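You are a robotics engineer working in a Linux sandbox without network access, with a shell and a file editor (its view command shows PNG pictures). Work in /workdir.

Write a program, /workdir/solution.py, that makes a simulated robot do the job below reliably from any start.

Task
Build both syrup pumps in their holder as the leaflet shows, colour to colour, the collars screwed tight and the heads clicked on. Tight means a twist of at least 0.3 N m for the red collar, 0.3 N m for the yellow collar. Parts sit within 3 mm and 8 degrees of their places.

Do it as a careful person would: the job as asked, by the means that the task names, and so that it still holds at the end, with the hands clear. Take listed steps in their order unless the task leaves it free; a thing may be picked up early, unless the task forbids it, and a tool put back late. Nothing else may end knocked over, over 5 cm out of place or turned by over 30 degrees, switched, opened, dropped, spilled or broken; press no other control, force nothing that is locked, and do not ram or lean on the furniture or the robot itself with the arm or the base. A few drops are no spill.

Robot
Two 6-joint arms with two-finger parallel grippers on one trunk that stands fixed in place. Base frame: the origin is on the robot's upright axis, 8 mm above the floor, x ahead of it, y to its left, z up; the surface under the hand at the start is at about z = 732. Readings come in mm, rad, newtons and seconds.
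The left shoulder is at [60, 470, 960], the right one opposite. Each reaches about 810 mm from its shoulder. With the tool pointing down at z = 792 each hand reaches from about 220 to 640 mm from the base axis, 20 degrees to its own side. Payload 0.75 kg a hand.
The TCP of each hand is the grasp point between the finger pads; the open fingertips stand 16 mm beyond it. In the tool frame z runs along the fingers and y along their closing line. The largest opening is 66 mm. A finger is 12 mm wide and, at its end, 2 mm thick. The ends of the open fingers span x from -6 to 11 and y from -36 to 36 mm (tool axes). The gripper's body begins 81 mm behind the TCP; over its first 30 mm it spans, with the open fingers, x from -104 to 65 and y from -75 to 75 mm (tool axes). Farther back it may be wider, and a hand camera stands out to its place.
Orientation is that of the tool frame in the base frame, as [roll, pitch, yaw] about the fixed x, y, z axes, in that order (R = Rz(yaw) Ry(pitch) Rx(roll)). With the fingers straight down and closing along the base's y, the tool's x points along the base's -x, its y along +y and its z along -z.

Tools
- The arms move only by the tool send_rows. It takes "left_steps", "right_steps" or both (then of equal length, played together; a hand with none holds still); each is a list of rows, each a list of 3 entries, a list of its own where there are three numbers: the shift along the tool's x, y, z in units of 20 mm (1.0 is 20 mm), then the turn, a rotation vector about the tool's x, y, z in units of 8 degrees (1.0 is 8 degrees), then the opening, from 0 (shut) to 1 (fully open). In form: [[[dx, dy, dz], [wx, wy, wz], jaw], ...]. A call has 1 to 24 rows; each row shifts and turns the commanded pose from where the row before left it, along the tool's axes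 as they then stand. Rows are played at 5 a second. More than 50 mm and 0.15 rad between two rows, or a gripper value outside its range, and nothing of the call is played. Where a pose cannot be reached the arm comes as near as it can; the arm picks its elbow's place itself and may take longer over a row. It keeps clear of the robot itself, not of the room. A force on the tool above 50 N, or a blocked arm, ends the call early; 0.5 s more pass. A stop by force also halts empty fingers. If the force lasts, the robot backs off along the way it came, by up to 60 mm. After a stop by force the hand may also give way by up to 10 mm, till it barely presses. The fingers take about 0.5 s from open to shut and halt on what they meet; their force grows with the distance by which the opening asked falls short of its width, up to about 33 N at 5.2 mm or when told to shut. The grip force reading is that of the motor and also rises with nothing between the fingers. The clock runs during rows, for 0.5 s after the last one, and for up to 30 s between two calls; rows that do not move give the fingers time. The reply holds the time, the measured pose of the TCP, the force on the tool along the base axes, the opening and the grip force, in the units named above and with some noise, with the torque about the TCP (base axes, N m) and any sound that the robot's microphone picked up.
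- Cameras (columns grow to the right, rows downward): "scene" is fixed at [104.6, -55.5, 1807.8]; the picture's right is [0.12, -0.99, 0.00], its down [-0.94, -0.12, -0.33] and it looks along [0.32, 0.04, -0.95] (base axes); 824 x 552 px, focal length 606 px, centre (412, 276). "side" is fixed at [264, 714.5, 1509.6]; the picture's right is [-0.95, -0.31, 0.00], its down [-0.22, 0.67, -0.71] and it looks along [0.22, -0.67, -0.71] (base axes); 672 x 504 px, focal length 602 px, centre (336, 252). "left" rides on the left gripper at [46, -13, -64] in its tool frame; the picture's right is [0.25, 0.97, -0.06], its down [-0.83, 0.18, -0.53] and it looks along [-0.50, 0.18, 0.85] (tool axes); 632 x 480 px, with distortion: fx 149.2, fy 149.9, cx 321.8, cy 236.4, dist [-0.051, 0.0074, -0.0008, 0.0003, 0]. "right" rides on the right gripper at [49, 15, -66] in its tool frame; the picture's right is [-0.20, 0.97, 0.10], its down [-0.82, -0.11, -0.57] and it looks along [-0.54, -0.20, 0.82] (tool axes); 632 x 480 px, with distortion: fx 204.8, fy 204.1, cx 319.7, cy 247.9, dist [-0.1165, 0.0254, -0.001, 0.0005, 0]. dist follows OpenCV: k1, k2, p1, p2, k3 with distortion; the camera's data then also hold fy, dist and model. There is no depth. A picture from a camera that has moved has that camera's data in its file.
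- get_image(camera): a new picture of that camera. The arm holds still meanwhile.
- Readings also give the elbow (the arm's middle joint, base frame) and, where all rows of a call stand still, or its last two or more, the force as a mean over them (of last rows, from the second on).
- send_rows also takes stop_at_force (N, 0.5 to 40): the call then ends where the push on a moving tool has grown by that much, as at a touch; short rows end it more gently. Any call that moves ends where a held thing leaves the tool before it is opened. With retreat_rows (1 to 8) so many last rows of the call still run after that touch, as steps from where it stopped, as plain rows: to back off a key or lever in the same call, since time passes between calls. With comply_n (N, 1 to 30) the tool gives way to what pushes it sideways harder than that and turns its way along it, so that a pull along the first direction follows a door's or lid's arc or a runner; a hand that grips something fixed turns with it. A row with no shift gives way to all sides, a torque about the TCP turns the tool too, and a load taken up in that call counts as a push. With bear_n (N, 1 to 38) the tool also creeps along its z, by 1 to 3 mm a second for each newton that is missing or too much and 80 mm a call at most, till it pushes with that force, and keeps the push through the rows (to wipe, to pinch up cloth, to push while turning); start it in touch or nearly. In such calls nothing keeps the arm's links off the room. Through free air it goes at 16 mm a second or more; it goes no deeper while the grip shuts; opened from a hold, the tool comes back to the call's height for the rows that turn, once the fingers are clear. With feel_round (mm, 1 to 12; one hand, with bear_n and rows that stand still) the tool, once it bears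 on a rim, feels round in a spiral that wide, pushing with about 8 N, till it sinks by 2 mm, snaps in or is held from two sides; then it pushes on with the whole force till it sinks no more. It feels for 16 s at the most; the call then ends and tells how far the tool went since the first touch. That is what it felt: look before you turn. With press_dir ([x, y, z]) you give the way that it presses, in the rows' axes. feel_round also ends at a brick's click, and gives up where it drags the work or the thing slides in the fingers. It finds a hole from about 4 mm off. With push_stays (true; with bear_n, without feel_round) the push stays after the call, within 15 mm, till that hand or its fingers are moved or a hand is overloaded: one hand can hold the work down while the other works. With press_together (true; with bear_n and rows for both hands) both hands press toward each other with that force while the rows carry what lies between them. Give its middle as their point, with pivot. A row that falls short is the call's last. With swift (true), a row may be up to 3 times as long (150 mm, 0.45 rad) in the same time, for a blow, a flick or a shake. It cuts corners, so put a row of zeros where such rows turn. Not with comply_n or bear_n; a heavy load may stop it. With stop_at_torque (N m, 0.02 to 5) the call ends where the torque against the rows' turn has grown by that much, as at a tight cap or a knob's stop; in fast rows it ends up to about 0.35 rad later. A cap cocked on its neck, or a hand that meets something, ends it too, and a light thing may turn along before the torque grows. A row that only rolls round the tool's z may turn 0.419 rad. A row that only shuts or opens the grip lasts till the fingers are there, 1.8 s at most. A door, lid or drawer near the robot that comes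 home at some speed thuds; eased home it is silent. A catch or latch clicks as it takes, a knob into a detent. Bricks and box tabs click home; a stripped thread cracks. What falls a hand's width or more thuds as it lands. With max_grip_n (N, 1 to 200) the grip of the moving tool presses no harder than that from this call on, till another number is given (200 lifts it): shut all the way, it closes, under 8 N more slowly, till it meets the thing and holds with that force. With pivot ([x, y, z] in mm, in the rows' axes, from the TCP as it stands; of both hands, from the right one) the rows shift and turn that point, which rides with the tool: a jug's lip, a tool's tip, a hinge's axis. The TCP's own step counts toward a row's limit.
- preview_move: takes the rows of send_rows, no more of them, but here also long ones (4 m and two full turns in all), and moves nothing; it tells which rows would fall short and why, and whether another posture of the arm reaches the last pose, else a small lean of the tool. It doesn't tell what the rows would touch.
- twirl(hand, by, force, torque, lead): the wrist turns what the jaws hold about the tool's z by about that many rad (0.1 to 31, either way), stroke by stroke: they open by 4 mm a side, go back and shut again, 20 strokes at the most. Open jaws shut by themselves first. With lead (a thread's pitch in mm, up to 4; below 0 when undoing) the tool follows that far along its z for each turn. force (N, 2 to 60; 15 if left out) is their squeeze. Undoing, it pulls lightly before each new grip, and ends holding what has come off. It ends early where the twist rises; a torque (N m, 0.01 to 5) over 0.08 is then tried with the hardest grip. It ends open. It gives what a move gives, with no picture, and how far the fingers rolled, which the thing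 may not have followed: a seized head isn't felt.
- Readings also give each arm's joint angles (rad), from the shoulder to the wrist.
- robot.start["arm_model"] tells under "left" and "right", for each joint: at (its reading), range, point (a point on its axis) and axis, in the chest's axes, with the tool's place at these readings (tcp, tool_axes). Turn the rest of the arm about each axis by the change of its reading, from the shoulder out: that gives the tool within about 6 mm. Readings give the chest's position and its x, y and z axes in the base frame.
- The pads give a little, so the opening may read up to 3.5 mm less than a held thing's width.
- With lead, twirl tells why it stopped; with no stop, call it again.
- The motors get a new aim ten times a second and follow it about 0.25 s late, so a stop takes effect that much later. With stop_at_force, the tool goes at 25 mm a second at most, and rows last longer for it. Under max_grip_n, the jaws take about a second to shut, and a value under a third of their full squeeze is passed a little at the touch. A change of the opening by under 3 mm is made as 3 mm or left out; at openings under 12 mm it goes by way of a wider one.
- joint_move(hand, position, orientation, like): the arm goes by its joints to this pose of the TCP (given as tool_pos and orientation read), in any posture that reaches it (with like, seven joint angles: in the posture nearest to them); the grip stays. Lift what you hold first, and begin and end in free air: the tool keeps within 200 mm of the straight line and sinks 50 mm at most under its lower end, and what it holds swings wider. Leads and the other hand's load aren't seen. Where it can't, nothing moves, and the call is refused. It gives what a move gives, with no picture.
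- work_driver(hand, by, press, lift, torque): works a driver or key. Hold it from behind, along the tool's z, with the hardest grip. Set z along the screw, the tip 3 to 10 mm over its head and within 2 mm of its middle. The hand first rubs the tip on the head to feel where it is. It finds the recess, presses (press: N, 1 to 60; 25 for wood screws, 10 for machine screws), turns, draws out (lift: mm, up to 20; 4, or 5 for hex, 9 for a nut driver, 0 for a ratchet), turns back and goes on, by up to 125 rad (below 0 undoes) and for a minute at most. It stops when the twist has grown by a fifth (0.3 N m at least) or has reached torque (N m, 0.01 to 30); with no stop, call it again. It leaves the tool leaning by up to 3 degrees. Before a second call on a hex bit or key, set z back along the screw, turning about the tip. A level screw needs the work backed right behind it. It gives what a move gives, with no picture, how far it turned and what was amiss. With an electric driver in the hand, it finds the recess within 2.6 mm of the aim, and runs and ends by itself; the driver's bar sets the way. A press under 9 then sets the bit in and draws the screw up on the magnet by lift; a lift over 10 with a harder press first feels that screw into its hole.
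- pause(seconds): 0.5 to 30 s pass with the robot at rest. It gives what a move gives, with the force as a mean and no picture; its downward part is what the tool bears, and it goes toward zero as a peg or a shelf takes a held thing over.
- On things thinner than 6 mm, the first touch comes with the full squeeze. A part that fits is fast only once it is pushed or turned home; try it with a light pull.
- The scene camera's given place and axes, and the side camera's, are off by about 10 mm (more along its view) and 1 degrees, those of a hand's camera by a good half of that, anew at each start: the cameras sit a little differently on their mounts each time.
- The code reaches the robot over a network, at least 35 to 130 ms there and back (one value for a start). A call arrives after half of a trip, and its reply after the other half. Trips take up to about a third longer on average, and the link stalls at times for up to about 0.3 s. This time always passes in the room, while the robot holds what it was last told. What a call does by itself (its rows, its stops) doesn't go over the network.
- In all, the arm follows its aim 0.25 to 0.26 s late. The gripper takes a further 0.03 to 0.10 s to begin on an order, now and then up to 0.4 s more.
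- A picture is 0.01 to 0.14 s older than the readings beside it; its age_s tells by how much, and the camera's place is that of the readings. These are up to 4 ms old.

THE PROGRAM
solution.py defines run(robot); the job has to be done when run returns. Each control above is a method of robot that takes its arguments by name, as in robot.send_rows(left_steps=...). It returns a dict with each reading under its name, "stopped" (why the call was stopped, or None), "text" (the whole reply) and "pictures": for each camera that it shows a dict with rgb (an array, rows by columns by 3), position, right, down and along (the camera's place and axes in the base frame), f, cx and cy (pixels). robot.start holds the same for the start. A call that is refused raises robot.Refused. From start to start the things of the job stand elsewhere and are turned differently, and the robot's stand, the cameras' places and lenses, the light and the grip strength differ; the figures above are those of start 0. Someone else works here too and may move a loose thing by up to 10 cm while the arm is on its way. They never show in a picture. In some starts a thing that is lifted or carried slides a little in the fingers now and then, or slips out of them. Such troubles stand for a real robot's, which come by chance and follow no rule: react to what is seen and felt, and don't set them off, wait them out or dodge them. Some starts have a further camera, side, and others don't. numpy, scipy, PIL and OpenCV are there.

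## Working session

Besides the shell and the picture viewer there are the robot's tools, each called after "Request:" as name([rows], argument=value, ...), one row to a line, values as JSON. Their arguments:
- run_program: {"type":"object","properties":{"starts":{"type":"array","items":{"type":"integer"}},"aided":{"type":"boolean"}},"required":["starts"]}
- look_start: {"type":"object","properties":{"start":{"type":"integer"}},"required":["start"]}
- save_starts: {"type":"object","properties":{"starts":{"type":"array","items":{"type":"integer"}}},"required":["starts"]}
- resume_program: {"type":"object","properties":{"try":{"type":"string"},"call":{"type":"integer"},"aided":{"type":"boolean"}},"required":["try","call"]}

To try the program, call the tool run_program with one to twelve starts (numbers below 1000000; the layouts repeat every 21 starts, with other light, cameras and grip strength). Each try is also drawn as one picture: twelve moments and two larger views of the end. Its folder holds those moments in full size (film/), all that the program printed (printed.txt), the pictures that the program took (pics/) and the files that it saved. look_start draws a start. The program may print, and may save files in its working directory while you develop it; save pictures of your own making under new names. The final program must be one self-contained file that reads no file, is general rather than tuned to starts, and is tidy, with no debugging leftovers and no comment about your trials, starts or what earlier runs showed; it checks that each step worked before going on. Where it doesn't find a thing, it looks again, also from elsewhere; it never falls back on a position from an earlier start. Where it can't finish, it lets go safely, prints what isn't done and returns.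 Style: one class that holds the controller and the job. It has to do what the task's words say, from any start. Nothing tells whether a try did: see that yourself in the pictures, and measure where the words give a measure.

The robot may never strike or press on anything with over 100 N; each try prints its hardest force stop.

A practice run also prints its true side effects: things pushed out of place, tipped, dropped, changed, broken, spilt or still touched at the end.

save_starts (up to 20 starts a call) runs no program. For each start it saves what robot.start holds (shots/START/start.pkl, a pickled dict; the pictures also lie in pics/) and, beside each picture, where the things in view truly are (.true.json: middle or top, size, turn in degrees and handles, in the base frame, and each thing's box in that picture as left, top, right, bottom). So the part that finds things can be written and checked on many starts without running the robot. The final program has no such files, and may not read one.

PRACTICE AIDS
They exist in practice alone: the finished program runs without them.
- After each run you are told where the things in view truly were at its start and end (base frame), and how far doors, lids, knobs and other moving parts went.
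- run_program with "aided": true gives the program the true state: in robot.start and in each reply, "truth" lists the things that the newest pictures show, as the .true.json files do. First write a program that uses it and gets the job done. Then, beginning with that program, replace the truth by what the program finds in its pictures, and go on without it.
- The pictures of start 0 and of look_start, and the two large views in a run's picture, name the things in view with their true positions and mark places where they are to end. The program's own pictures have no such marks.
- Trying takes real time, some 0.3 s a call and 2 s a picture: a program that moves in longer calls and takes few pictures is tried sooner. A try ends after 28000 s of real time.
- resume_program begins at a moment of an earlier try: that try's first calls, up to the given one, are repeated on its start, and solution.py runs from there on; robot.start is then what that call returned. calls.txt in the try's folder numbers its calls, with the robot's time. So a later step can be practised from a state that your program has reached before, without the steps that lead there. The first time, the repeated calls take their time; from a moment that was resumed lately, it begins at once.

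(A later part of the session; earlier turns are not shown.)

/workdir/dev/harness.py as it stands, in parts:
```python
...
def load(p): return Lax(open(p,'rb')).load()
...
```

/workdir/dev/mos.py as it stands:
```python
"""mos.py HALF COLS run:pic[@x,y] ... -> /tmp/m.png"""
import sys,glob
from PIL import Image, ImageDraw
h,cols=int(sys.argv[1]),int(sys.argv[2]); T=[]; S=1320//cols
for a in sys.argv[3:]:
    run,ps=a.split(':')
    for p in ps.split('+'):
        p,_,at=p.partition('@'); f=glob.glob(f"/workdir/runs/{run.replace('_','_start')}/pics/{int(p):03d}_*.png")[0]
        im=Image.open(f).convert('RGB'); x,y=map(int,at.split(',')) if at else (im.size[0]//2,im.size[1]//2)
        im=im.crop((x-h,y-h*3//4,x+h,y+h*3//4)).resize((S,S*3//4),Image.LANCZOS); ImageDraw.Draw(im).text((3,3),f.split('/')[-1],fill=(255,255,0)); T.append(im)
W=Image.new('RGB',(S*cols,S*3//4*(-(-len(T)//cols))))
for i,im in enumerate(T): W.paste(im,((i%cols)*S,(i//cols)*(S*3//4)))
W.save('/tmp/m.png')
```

View /workdir/runs/060_start134/film.png

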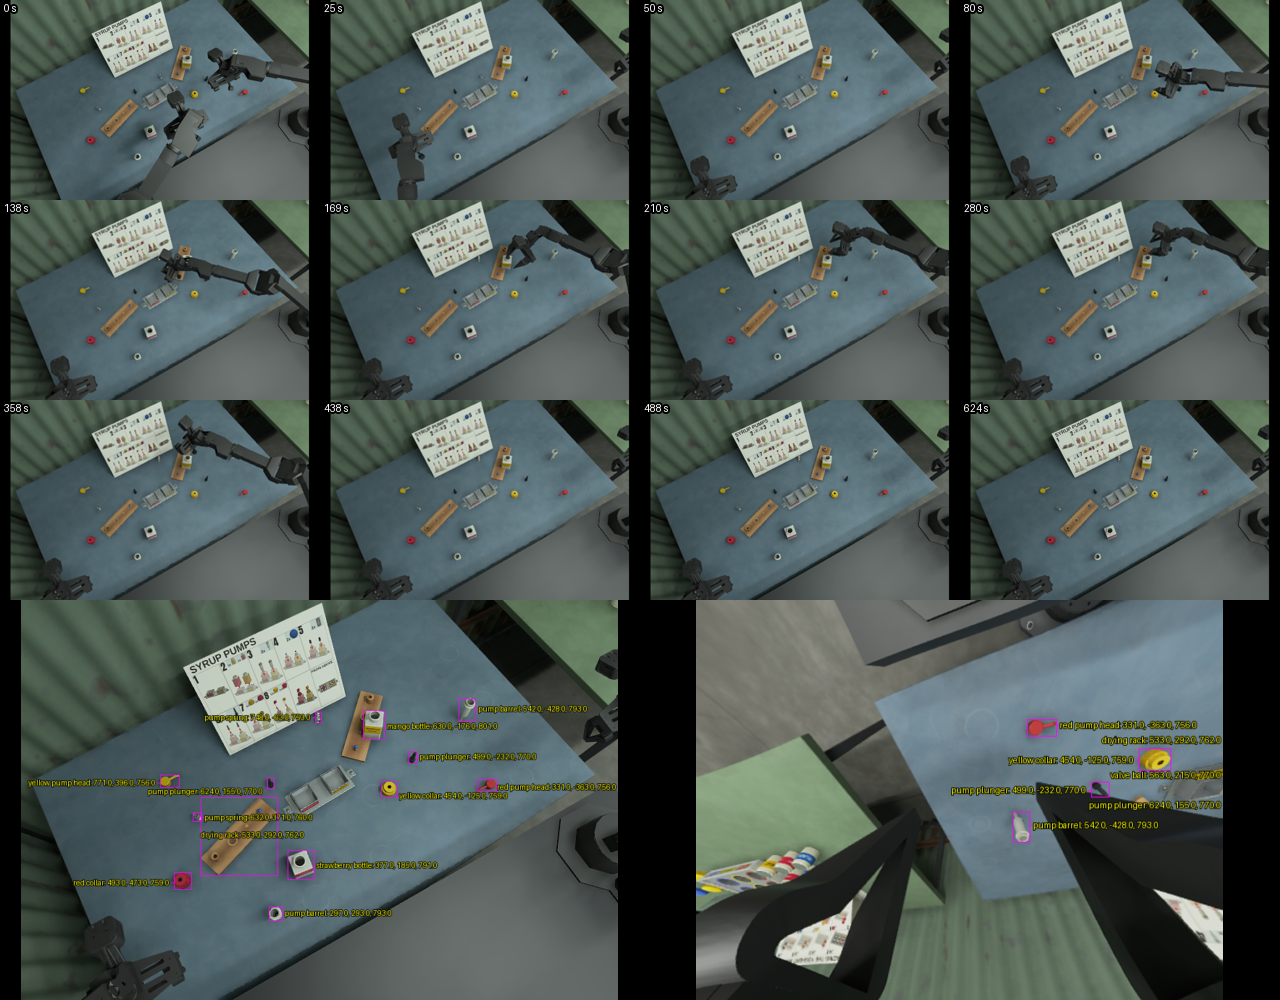

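```bash
cd /workdir && python - <<'E'
import json,glob
for s,lo,hi in ((132,480,640),(136,560,680)):
    out=[]
    for f in sorted(glob.glob(f'runs/060_start{s}/pics/*.json')):
        n=int(f.split('/')[-1][:3])
        if lo<=n<=hi: p=json.load(open(f))['position']; out.append(f"{f.split('/')[-1][:5]}({p[0]:.0f},{p[1]:.0f},{p[2]:.0f})")
    print(s,' '.join(out))
E
```

```text
132 480_l(406,91,954) 483_l(407,90,922) 488_l(406,90,922) 491_r(392,-126,1055) 492_l(407,91,971) 495_r(392,-125,1055) 496_l(407,91,927) 501_r(392,-125,1055) 502_l(408,92,898) 506_r(392,-125,1055) 507_l(406,90,966) 510_l(457,23,960) 513_l(457,23,928) 530_l(457,23,903) 547_l(457,22,901) 563_l(458,23,900) 580_l(458,22,900) 596_l(456,25,899) 613_l(459,21,897) 623_r(203,-474,1093) 624_l(423,38,961) 627_r(298,-30,853) 629_r(297,-31,821) 635_r(296,-31,822) 638_l(318,155,1063) 639_r(410,-44,959)
136 562_r(346,-65,854) 564_r(342,-66,820) 574_r(343,-68,819) 577_l(395,182,1001) 578_r(422,-41,966) 581_l(395,182,1001) 582_r(422,-42,920) 595_l(395,182,1001) 596_r(422,-40,890) 600_l(287,37,1006) 601_r(466,-82,952) 604_l(287,37,1006) 605_r(464,-81,910) 610_l(287,37,1006) 611_r(466,-80,878) 615_l(287,37,1006) 616_r(466,-79,945) 619_l(407,-19,930) 621_l(408,-22,900) 637_l(410,-18,873) 650_l(408,-20,872) 664_l(408,-19,872) 677_l(410,-20,871)
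```

```bash
cd /workdir && ls runs/060_start132/pics | grep png | awk -F_ '$1>440 && $1<481' | tr '\n' ' '; P=$(ls runs/060_start132/pics | grep png | awk -F_ '$1>440 && $1<480{print $1+0}' | tail -6 | tr '\n' '+'); python dev/mos.py 150 4 060_132:${P}483+488+501+506 060_136:581+582+595+596+610+611
```

```text
441_right.png 442_left.png 446_right.png 447_left.png 451_left.png 453_left.png 476_right.png 477_left.png 480_left.png 
```

View /tmp/m.png

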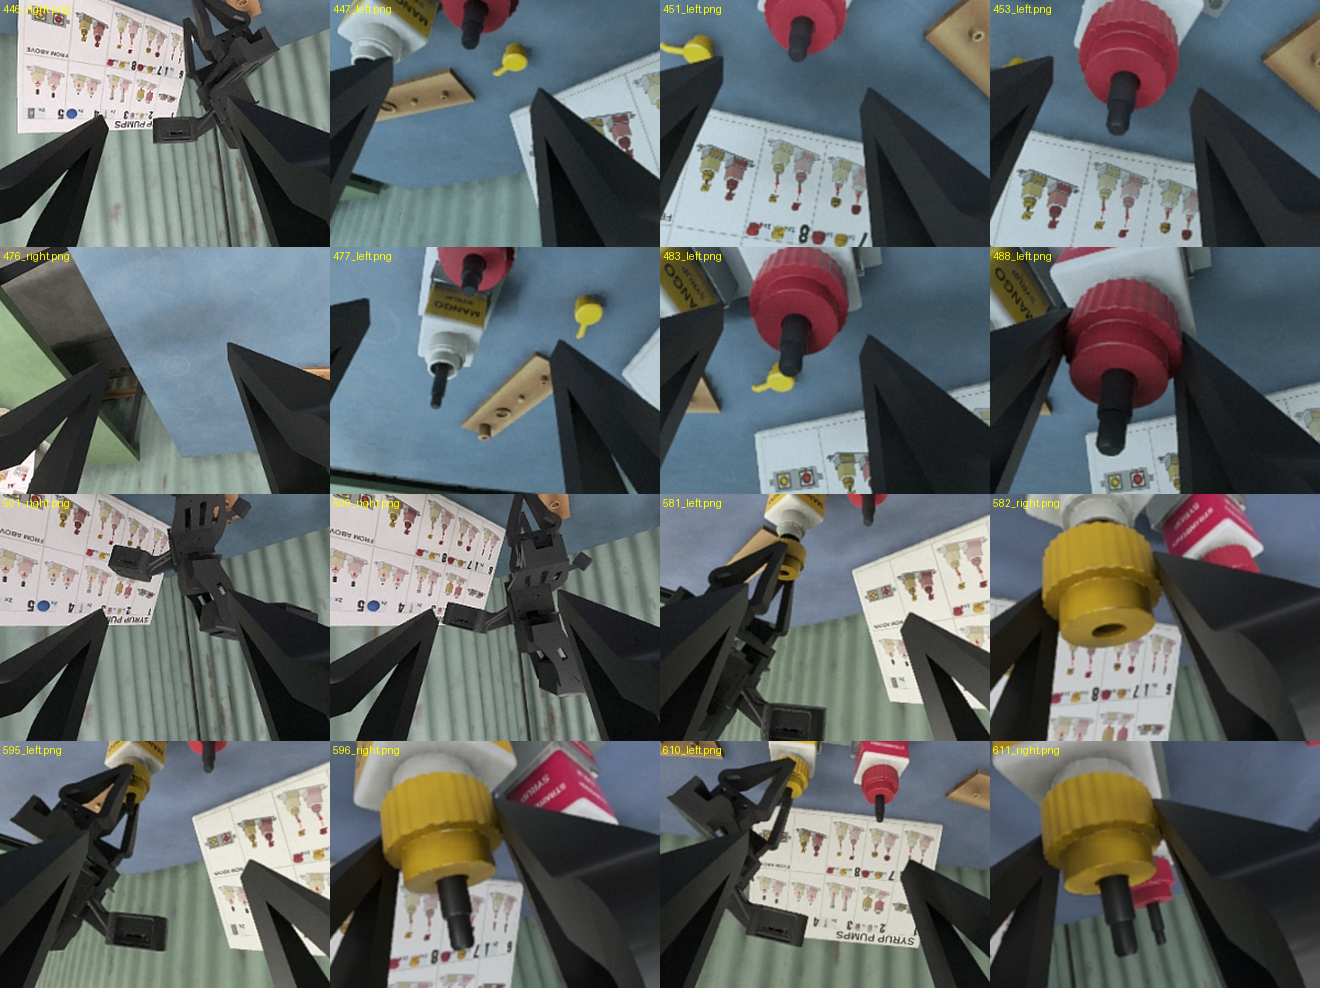

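```bash
cd /workdir && cmp solution.py dev/final_060.py && cmp solution.py dev/sol.py && wc -l solution.py && ls runs | tail -8
```

```text
2278 solution.py
059_start140
059_start141
060_start132
060_start133
060_start134
060_start135
060_start136
060_start137
```

Request:
run_program(starts=[142,143,144,145,146,147])

```text
start 142: the program ran to its end; ended at 1244 s after 819 calls; force stops 0; side effects: none; picture: runs/061_start142/film.png
truly, at the start (base frame, mm): strawberry bottle middle [361.0, 137.0, 777.0], turned -38.0 degrees; pump barrel middle [434.0, 81.0, 779.0], turned 8.0 degrees; pump spring middle [595.0, 316.0, 746.0], turned -9.0 degrees; pump plunger middle [373.0, 310.0, 757.0], turned 83.0 degrees; mango bottle middle [464.0, -157.0, 777.0], turned 121.0 degrees; pump barrel middle [529.0, -51.0, 782.0], turned 157.0 degrees; valve ball middle [551.0, -113.0, 756.0], turned -82.0 degrees; pump spring middle [601.0, 21.0, 746.0], turned -153.0 degrees; pump plunger middle [580.0, -363.0, 757.0], turned 20.0 degrees; red collar middle [376.0, 470.0, 745.0], turned 35.0 degrees; red pump head middle [401.0, -24.0, 742.0], turned -174.0 degrees; yellow collar middle [326.0, -200.0, 745.0], turned -115.0 degrees; yellow pump head middle [293.0, -113.0, 742.0], turned 57.0 degrees; drying rack middle [520.0, 324.0, 748.0], turned -105.0 degrees; drying rack middle [561.0, -194.0, 748.0], turned -82.0 degrees
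truly, at the end (base frame, mm): strawberry bottle middle [518.0, 83.0, 781.0], turned -1.0 degrees; pump barrel middle [518.0, -13.0, 790.0], turned -6.0 degrees; pump spring middle [518.0, 83.0, 805.0], turned -27.0 degrees; pump plunger middle [518.0, 83.0, 845.0], turned 157.0 degrees; mango bottle middle [518.0, -13.0, 781.0], turned 90.0 degrees; pump barrel middle [518.0, 83.0, 790.0], turned -152.0 degrees; valve ball middle [518.0, -13.0, 782.0], turned -70.0 degrees; pump spring middle [517.0, -13.0, 805.0], turned 174.0 degrees; pump plunger middle [518.0, -13.0, 845.0], turned 18.0 degrees; red collar middle [518.0, 83.0, 827.0], turned 130.0 degrees; red pump head middle [505.0, 82.0, 870.0], turned -89.0 degrees; yellow collar middle [518.0, -13.0, 827.0], turned 144.0 degrees; yellow pump head middle [505.0, -13.0, 871.0], turned -89.0 degrees; drying rack middle [520.0, 324.0, 748.0], turned -105.0 degrees
Both pumps are built.

start 143: the program ran to its end; ended at 1191 s after 795 calls; force stops 0; side effects: none; picture: runs/061_start143/film.png
truly, at the start (base frame, mm): strawberry bottle middle [573.0, 482.0, 776.0], turned -42.0 degrees; pump barrel middle [380.0, 208.0, 778.0], turned -40.0 degrees; valve ball middle [613.0, 220.0, 755.0], turned -97.0 degrees; pump spring middle [467.0, 417.0, 745.0], turned -127.0 degrees; pump plunger middle [357.0, 405.0, 756.0], turned 44.0 degrees; mango bottle middle [680.0, -233.0, 776.0], turned 118.0 degrees; pump barrel middle [440.0, -93.0, 778.0], turned 66.0 degrees; valve ball middle [534.0, -131.0, 755.0], turned -89.0 degrees; pump spring middle [489.0, -413.0, 745.0], turned 44.0 degrees; pump plunger middle [474.0, -367.0, 756.0], turned -69.0 degrees; red collar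 middle [352.0, 18.0, 744.0], turned 26.0 degrees; red pump head middle [596.0, -14.0, 741.0], turned 78.0 degrees; yellow collar middle [424.0, -202.0, 744.0], turned 78.0 degrees; yellow pump head middle [354.0, -107.0, 741.0], turned -57.0 degrees; drying rack middle [536.0, -213.0, 747.0], turned -89.0 degrees; drying rack middle [623.0, 302.0, 747.0], turned -97.0 degrees
truly, at the end (base frame, mm): strawberry bottle middle [502.0, 117.0, 780.0], turned -93.0 degrees; pump barrel middle [502.0, 117.0, 790.0], turned -51.0 degrees; valve ball middle [502.0, 117.0, 782.0], turned -120.0 degrees; pump spring middle [502.0, 116.0, 805.0], turned -161.0 degrees; pump plunger middle [502.0, 117.0, 845.0], turned 67.0 degrees; mango bottle middle [499.0, 20.0, 780.0], turned 177.0 degrees; pump barrel middle [499.0, 21.0, 790.0], turned 61.0 degrees; pump spring middle [499.0, 21.0, 805.0], turned -11.0 degrees; pump plunger middle [499.0, 20.0, 845.0], turned -125.0 degrees; red collar middle [502.0, 117.0, 827.0], turned 178.0 degrees; red pump head middle [489.0, 117.0, 871.0], turned -92.0 degrees; yellow collar middle [499.0, 20.0, 827.0], turned 85.0 degrees; yellow pump head middle [486.0, 21.0, 871.0], turned -92.0 degrees
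yellow head: the head is not where it was seen; trying again
Both pumps are built.

start 144: the program ran to its end; ended at 1485 s after 952 calls; force stops 0; side effects: none; picture: runs/061_start144/film.png
truly, at the start (base frame, mm): strawberry bottle middle [308.0, 445.0, 785.0], turned 122.0 degrees; pump barrel middle [272.0, 198.0, 787.0], turned -174.0 degrees; pump spring middle [622.0, 295.0, 751.0], turned 83.0 degrees; pump plunger middle [415.0, 305.0, 763.0], turned 79.0 degrees; mango bottle middle [709.0, -188.0, 785.0], turned -92.0 degrees; pump barrel middle [488.0, -322.0, 787.0], turned -164.0 degrees; valve ball middle [549.0, -148.0, 762.0], turned -71.0 degrees; pump spring middle [478.0, -18.0, 751.0], turned 4.0 degrees; pump plunger middle [404.0, -96.0, 763.0], turned 74.0 degrees; red collar middle [606.0, -15.0, 750.0], turned 31.0 degrees; red pump head middle [465.0, 101.0, 747.0], turned -159.0 degrees; yellow collar middle [613.0, -82.0, 750.0], turned -175.0 degrees; yellow pump head middle [256.0, 261.0, 747.0], turned -1.0 degrees; drying rack middle [526.0, 319.0, 754.0], turned -65.0 degrees; drying rack middle [579.0, -232.0, 754.0], turned -71.0 degrees
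truly, at the end (base frame, mm): strawberry bottle middle [528.0, 87.0, 789.0], turned 95.0 degrees; pump barrel middle [528.0, 87.0, 800.0], turned 155.0 degrees; pump spring middle [529.0, 87.0, 817.0], turned 45.0 degrees; pump plunger middle [528.0, 87.0, 860.0], turned 5.0 degrees; mango bottle middle [539.0, -18.0, 789.0], turned -84.0 degrees; pump barrel middle [539.0, -18.0, 800.0], turned 156.0 degrees; valve ball middle [539.0, -18.0, 791.0], turned -121.0 degrees; pump spring middle [540.0, -17.0, 817.0], turned 51.0 degrees; pump plunger middle [539.0, -18.0, 860.0], turned 27.0 degrees; red collar middle [528.0, 87.0, 841.0], turned -102.0 degrees; red pump head middle [514.0, 85.0, 888.0], turned -84.0 degrees; yellow collar middle [539.0, -18.0, 841.0], turned 61.0 degrees; yellow pump head middle [525.0, -19.0, 888.0], turned -85.0 degrees; drying rack middle [526.0, 319.0, 754.0], turned -65.0 degrees
red collar: the collar sits askew; trying again
red collar: the collar did not go in; trying again
red collar: the collar did not go in; trying again
yellow head: the head is not where it was seen; trying again
Both pumps are built.

start 145: the program ran to its end; ended at 1204 s after 790 calls; force stops 0; side effects: none; picture: runs/061_start145/film.png
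truly, at the start (base frame, mm): strawberry bottle middle [349.0, 328.0, 789.0], turned -74.0 degrees; pump barrel middle [452.0, 131.0, 791.0], turned -60.0 degrees; valve ball middle [532.0, 187.0, 767.0], turned -89.0 degrees; pump spring middle [353.0, -14.0, 756.0], turned -104.0 degrees; pump plunger middle [399.0, 146.0, 768.0], turned -147.0 degrees; mango bottle middle [648.0, -179.0, 789.0], turned -126.0 degrees; pump barrel middle [649.0, -261.0, 791.0], turned 163.0 degrees; valve ball middle [527.0, -258.0, 767.0], turned -94.0 degrees; pump spring middle [395.0, -135.0, 756.0], turned -120.0 degrees; pump plunger middle [561.0, -154.0, 768.0], turned 109.0 degrees; red collar middle [631.0, 166.0, 755.0], turned 67.0 degrees; red pump head middle [651.0, 43.0, 752.0], turned 99.0 degrees; yellow collar middle [392.0, -253.0, 755.0], turned 53.0 degrees; yellow pump head middle [628.0, -74.0, 752.0], turned -14.0 degrees; drying rack middle [521.0, -345.0, 759.0], turned -94.0 degrees; drying rack middle [531.0, 274.0, 759.0], turned -89.0 degrees
truly, at the end (base frame, mm): strawberry bottle middle [492.0, 0.0, 793.0], turned 2.0 degrees; pump barrel middle [492.0, 0.0, 803.0], turned -28.0 degrees; valve ball middle [492.0, 0.0, 795.0], turned -90.0 degrees; pump spring middle [492.0, 0.0, 820.0], turned -65.0 degrees; pump plunger middle [492.0, 0.0, 862.0], turned -100.0 degrees; mango bottle middle [495.0, -102.0, 793.0], turned -89.0 degrees; pump barrel middle [495.0, -102.0, 803.0], turned -172.0 degrees; pump spring middle [495.0, -102.0, 820.0], turned -180.0 degrees; pump plunger middle [495.0, -102.0, 862.0], turned 54.0 degrees; red collar middle [492.0, 0.0, 843.0], turned 84.0 degrees; red pump head middle [478.0, 0.0, 888.0], turned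 -88.0 degrees; yellow collar middle [495.0, -102.0, 843.0], turned 142.0 degrees; yellow pump head middle [481.0, -102.0, 889.0], turned -88.0 degrees; drying rack middle [521.0, -345.0, 759.0], turned -94.0 degrees
yellow spring: the spring is not where it was seen; trying again
Both pumps are built.

start 146: the program ran to its end; ended at 1142 s after 781 calls; force stops 0; side effects: none; picture: runs/061_start146/film.png
truly, at the start (base frame, mm): strawberry bottle middle [659.0, 156.0, 787.0], turned -94.0 degrees; pump barrel middle [394.0, 301.0, 789.0], turned -44.0 degrees; valve ball middle [483.0, 216.0, 763.0], turned -93.0 degrees; pump spring middle [567.0, 419.0, 752.0], turned -40.0 degrees; pump plunger middle [752.0, 316.0, 764.0], turned 121.0 degrees; mango bottle middle [503.0, -400.0, 787.0], turned -171.0 degrees; pump barrel middle [633.0, -470.0, 789.0], turned 75.0 degrees; valve ball middle [620.0, -159.0, 763.0], turned -91.0 degrees; pump spring middle [523.0, -231.0, 752.0], turned -15.0 degrees; pump plunger middle [446.0, -291.0, 764.0], turned -106.0 degrees; red collar middle [598.0, 286.0, 751.0], turned -36.0 degrees; red pump head middle [345.0, -51.0, 748.0], turned -114.0 degrees; yellow collar middle [412.0, 120.0, 751.0], turned -114.0 degrees; yellow pump head middle [415.0, -58.0, 748.0], turned -131.0 degrees; drying rack middle [487.0, 308.0, 755.0], turned -93.0 degrees; drying rack middle [618.0, -250.0, 755.0], turned -91.0 degrees
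truly, at the end (base frame, mm): strawberry bottle middle [547.0, 68.0, 791.0], turned -89.0 degrees; pump barrel middle [547.0, 67.0, 802.0], turned -6.0 degrees; valve ball middle [547.0, 67.0, 793.0], turned -58.0 degrees; pump spring middle [547.0, 67.0, 819.0], turned -29.0 degrees; pump plunger middle [547.0, 67.0, 864.0], turned 86.0 degrees; mango bottle middle [551.0, -40.0, 791.0], turned -179.0 degrees; pump barrel middle [551.0, -40.0, 802.0], turned 82.0 degrees; pump spring middle [552.0, -40.0, 819.0], turned -60.0 degrees; pump plunger middle [551.0, -40.0, 864.0], turned -161.0 degrees; red collar middle [547.0, 68.0, 844.0], turned 32.0 degrees; red pump head middle [532.0, 67.0, 892.0], turned -88.0 degrees; yellow collar middle [551.0, -40.0, 844.0], turned -59.0 degrees; yellow pump head middle [537.0, -41.0, 893.0], turned -87.0 degrees; drying rack middle [487.0, 308.0, 755.0], turned -93.0 degrees
Both pumps are built.

start 147: the program ran to its end; ended at 1343 s after 931 calls; force stops 0; side effects: none; picture: runs/061_start147/film.png
truly, at the start (base frame, mm): strawberry bottle middle [446.0, 54.0, 782.0], turned 113.0 degrees; pump barrel middle [659.0, 68.0, 784.0], turned 47.0 degrees; valve ball middle [486.0, 160.0, 759.0], turned -78.0 degrees; pump spring middle [620.0, 426.0, 748.0], turned 113.0 degrees; pump plunger middle [516.0, 41.0, 764.0], turned 22.0 degrees; mango bottle middle [405.0, -358.0, 782.0], turned -138.0 degrees; pump barrel middle [462.0, -70.0, 784.0], turned -32.0 degrees; valve ball middle [596.0, -268.0, 759.0], turned -88.0 degrees; pump spring middle [619.0, -150.0, 748.0], turned 10.0 degrees; pump plunger middle [395.0, -467.0, 760.0], turned 13.0 degrees; red collar middle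 [639.0, -48.0, 747.0], turned -132.0 degrees; red pump head middle [347.0, -28.0, 744.0], turned 29.0 degrees; yellow collar middle [405.0, -144.0, 747.0], turned -14.0 degrees; yellow pump head middle [594.0, 312.0, 744.0], turned 87.0 degrees; drying rack middle [467.0, 247.0, 750.0], turned -78.0 degrees
truly, at the end (base frame, mm): strawberry bottle middle [522.0, 24.0, 786.0], turned 84.0 degrees; pump barrel middle [522.0, 24.0, 796.0], turned -10.0 degrees; pump spring middle [521.0, 24.0, 813.0], turned 99.0 degrees; pump plunger middle [522.0, 25.0, 856.0], turned -6.0 degrees; mango bottle middle [511.0, -79.0, 786.0], turned -97.0 degrees; pump barrel middle [511.0, -80.0, 796.0], turned -28.0 degrees; valve ball middle [511.0, -80.0, 788.0], turned -56.0 degrees; pump spring middle [511.0, -80.0, 813.0], turned 6.0 degrees; pump plunger middle [511.0, -79.0, 856.0], turned -4.0 degrees; red collar middle [522.0, 24.0, 837.0], turned -68.0 degrees; red pump head middle [508.0, 26.0, 884.0], turned -96.0 degrees; yellow collar middle [511.0, -79.0, 837.0], turned -40.0 degrees; yellow pump head middle [497.0, -78.0, 884.0], turned -96.0 degrees; drying rack middle [465.0, 248.0, 750.0], turned -78.0 degrees
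yellow head: the head did not go in; trying again
Both pumps are built.
```

View /workdir/runs/061_start144/film.png

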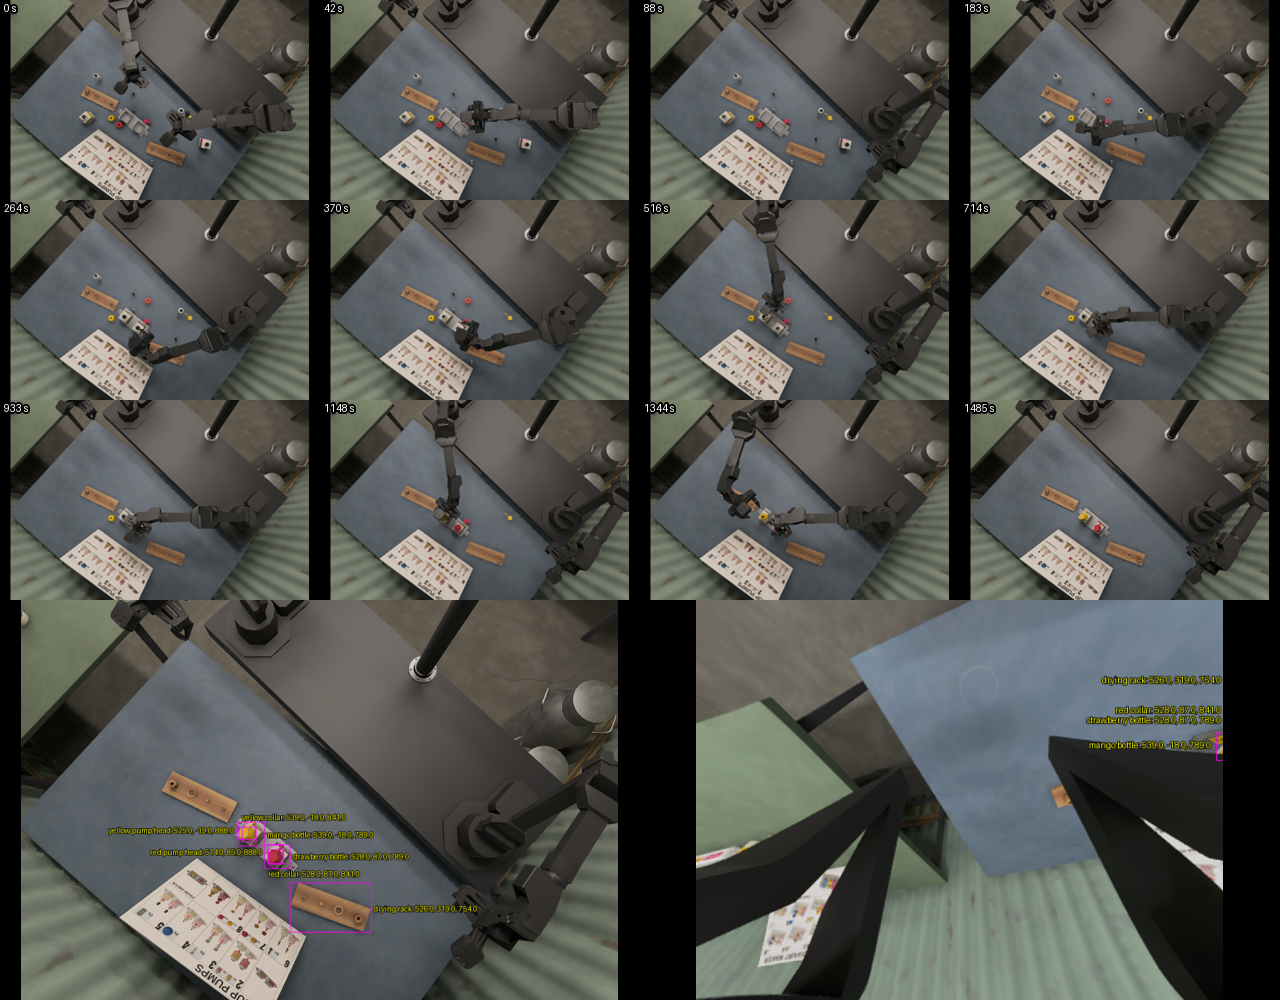

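View /workdir/runs/061_start147/film.png

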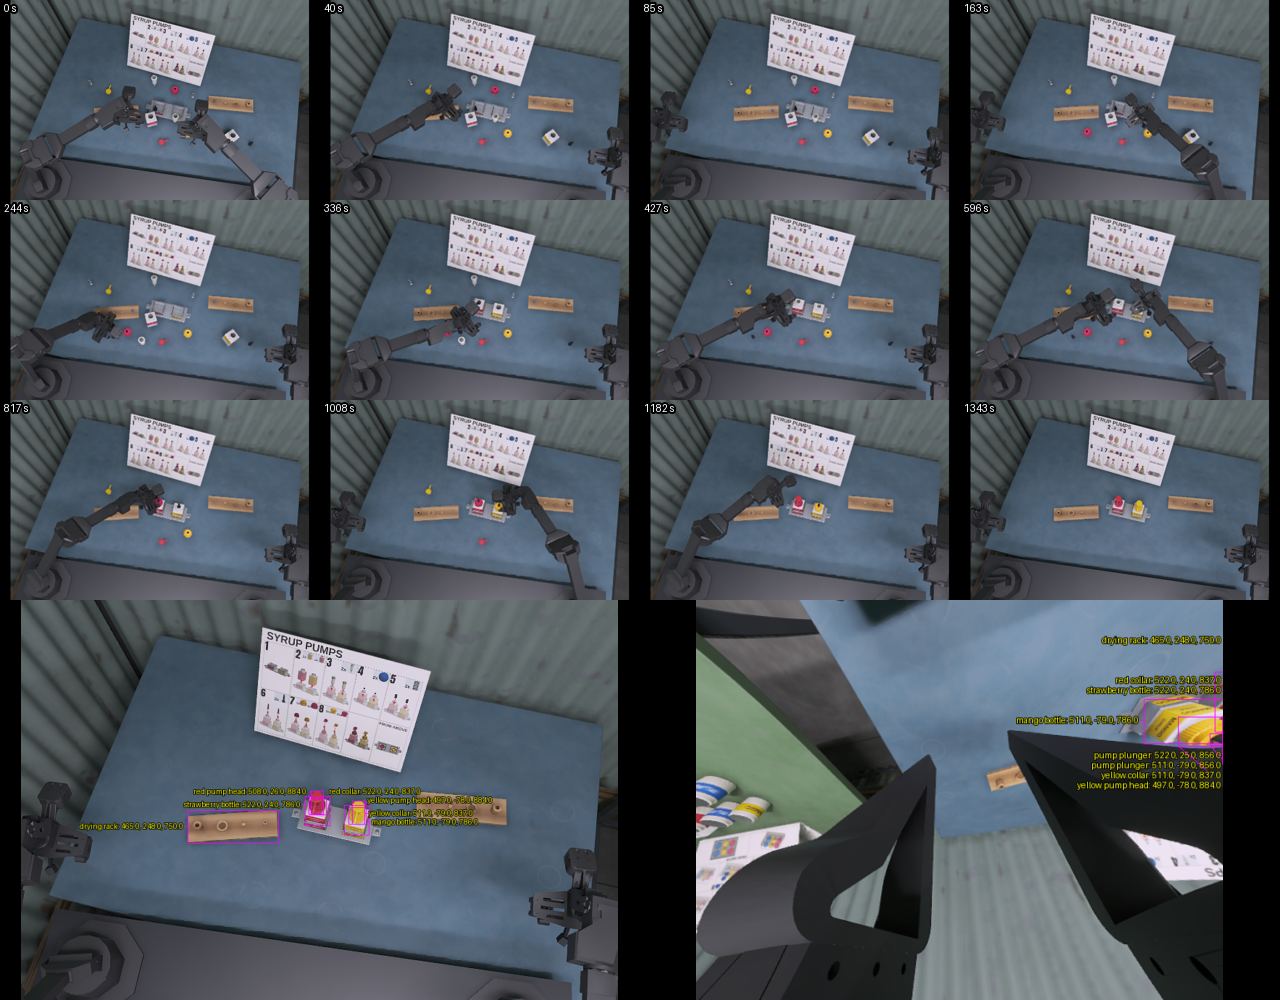

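```bash
cd /workdir && ls runs/061_start144 && cat runs/061_start144/printed.txt | tail -20 && head -30 runs/061_start144/calls.txt
```

```text
calls.txt
film
film.png
pics
printed.txt
solution.py
red collar: the collar sits askew; trying again
red collar: the collar did not go in; trying again
red collar: the collar did not go in; trying again
yellow head: the head is not where it was seen; trying again
Both pumps are built.
1 1.2 s joint_move
2 2.1 s joint_move
3 5.6 s send_rows
4 9.8 s send_rows
5 9.9 s get_image
6 16.4 s send_rows
7 16.6 s get_image
8 20.4 s send_rows
9 20.5 s get_image
10 24.6 s send_rows
11 24.7 s get_image
12 29.4 s send_rows
13 29.5 s get_image
14 33.6 s send_rows
15 33.7 s get_image
16 37.8 s send_rows
17 37.9 s get_image
18 41.6 s send_rows
19 41.7 s get_image
20 45.4 s send_rows
21 45.5 s get_image
22 49.4 s send_rows
23 54.5 s send_rows
24 54.6 s get_image
25 58.5 s send_rows
26 58.7 s get_image
27 62.7 s send_rows
28 62.9 s get_image
29 67.5 s send_rows
30 67.6 s get_image
```

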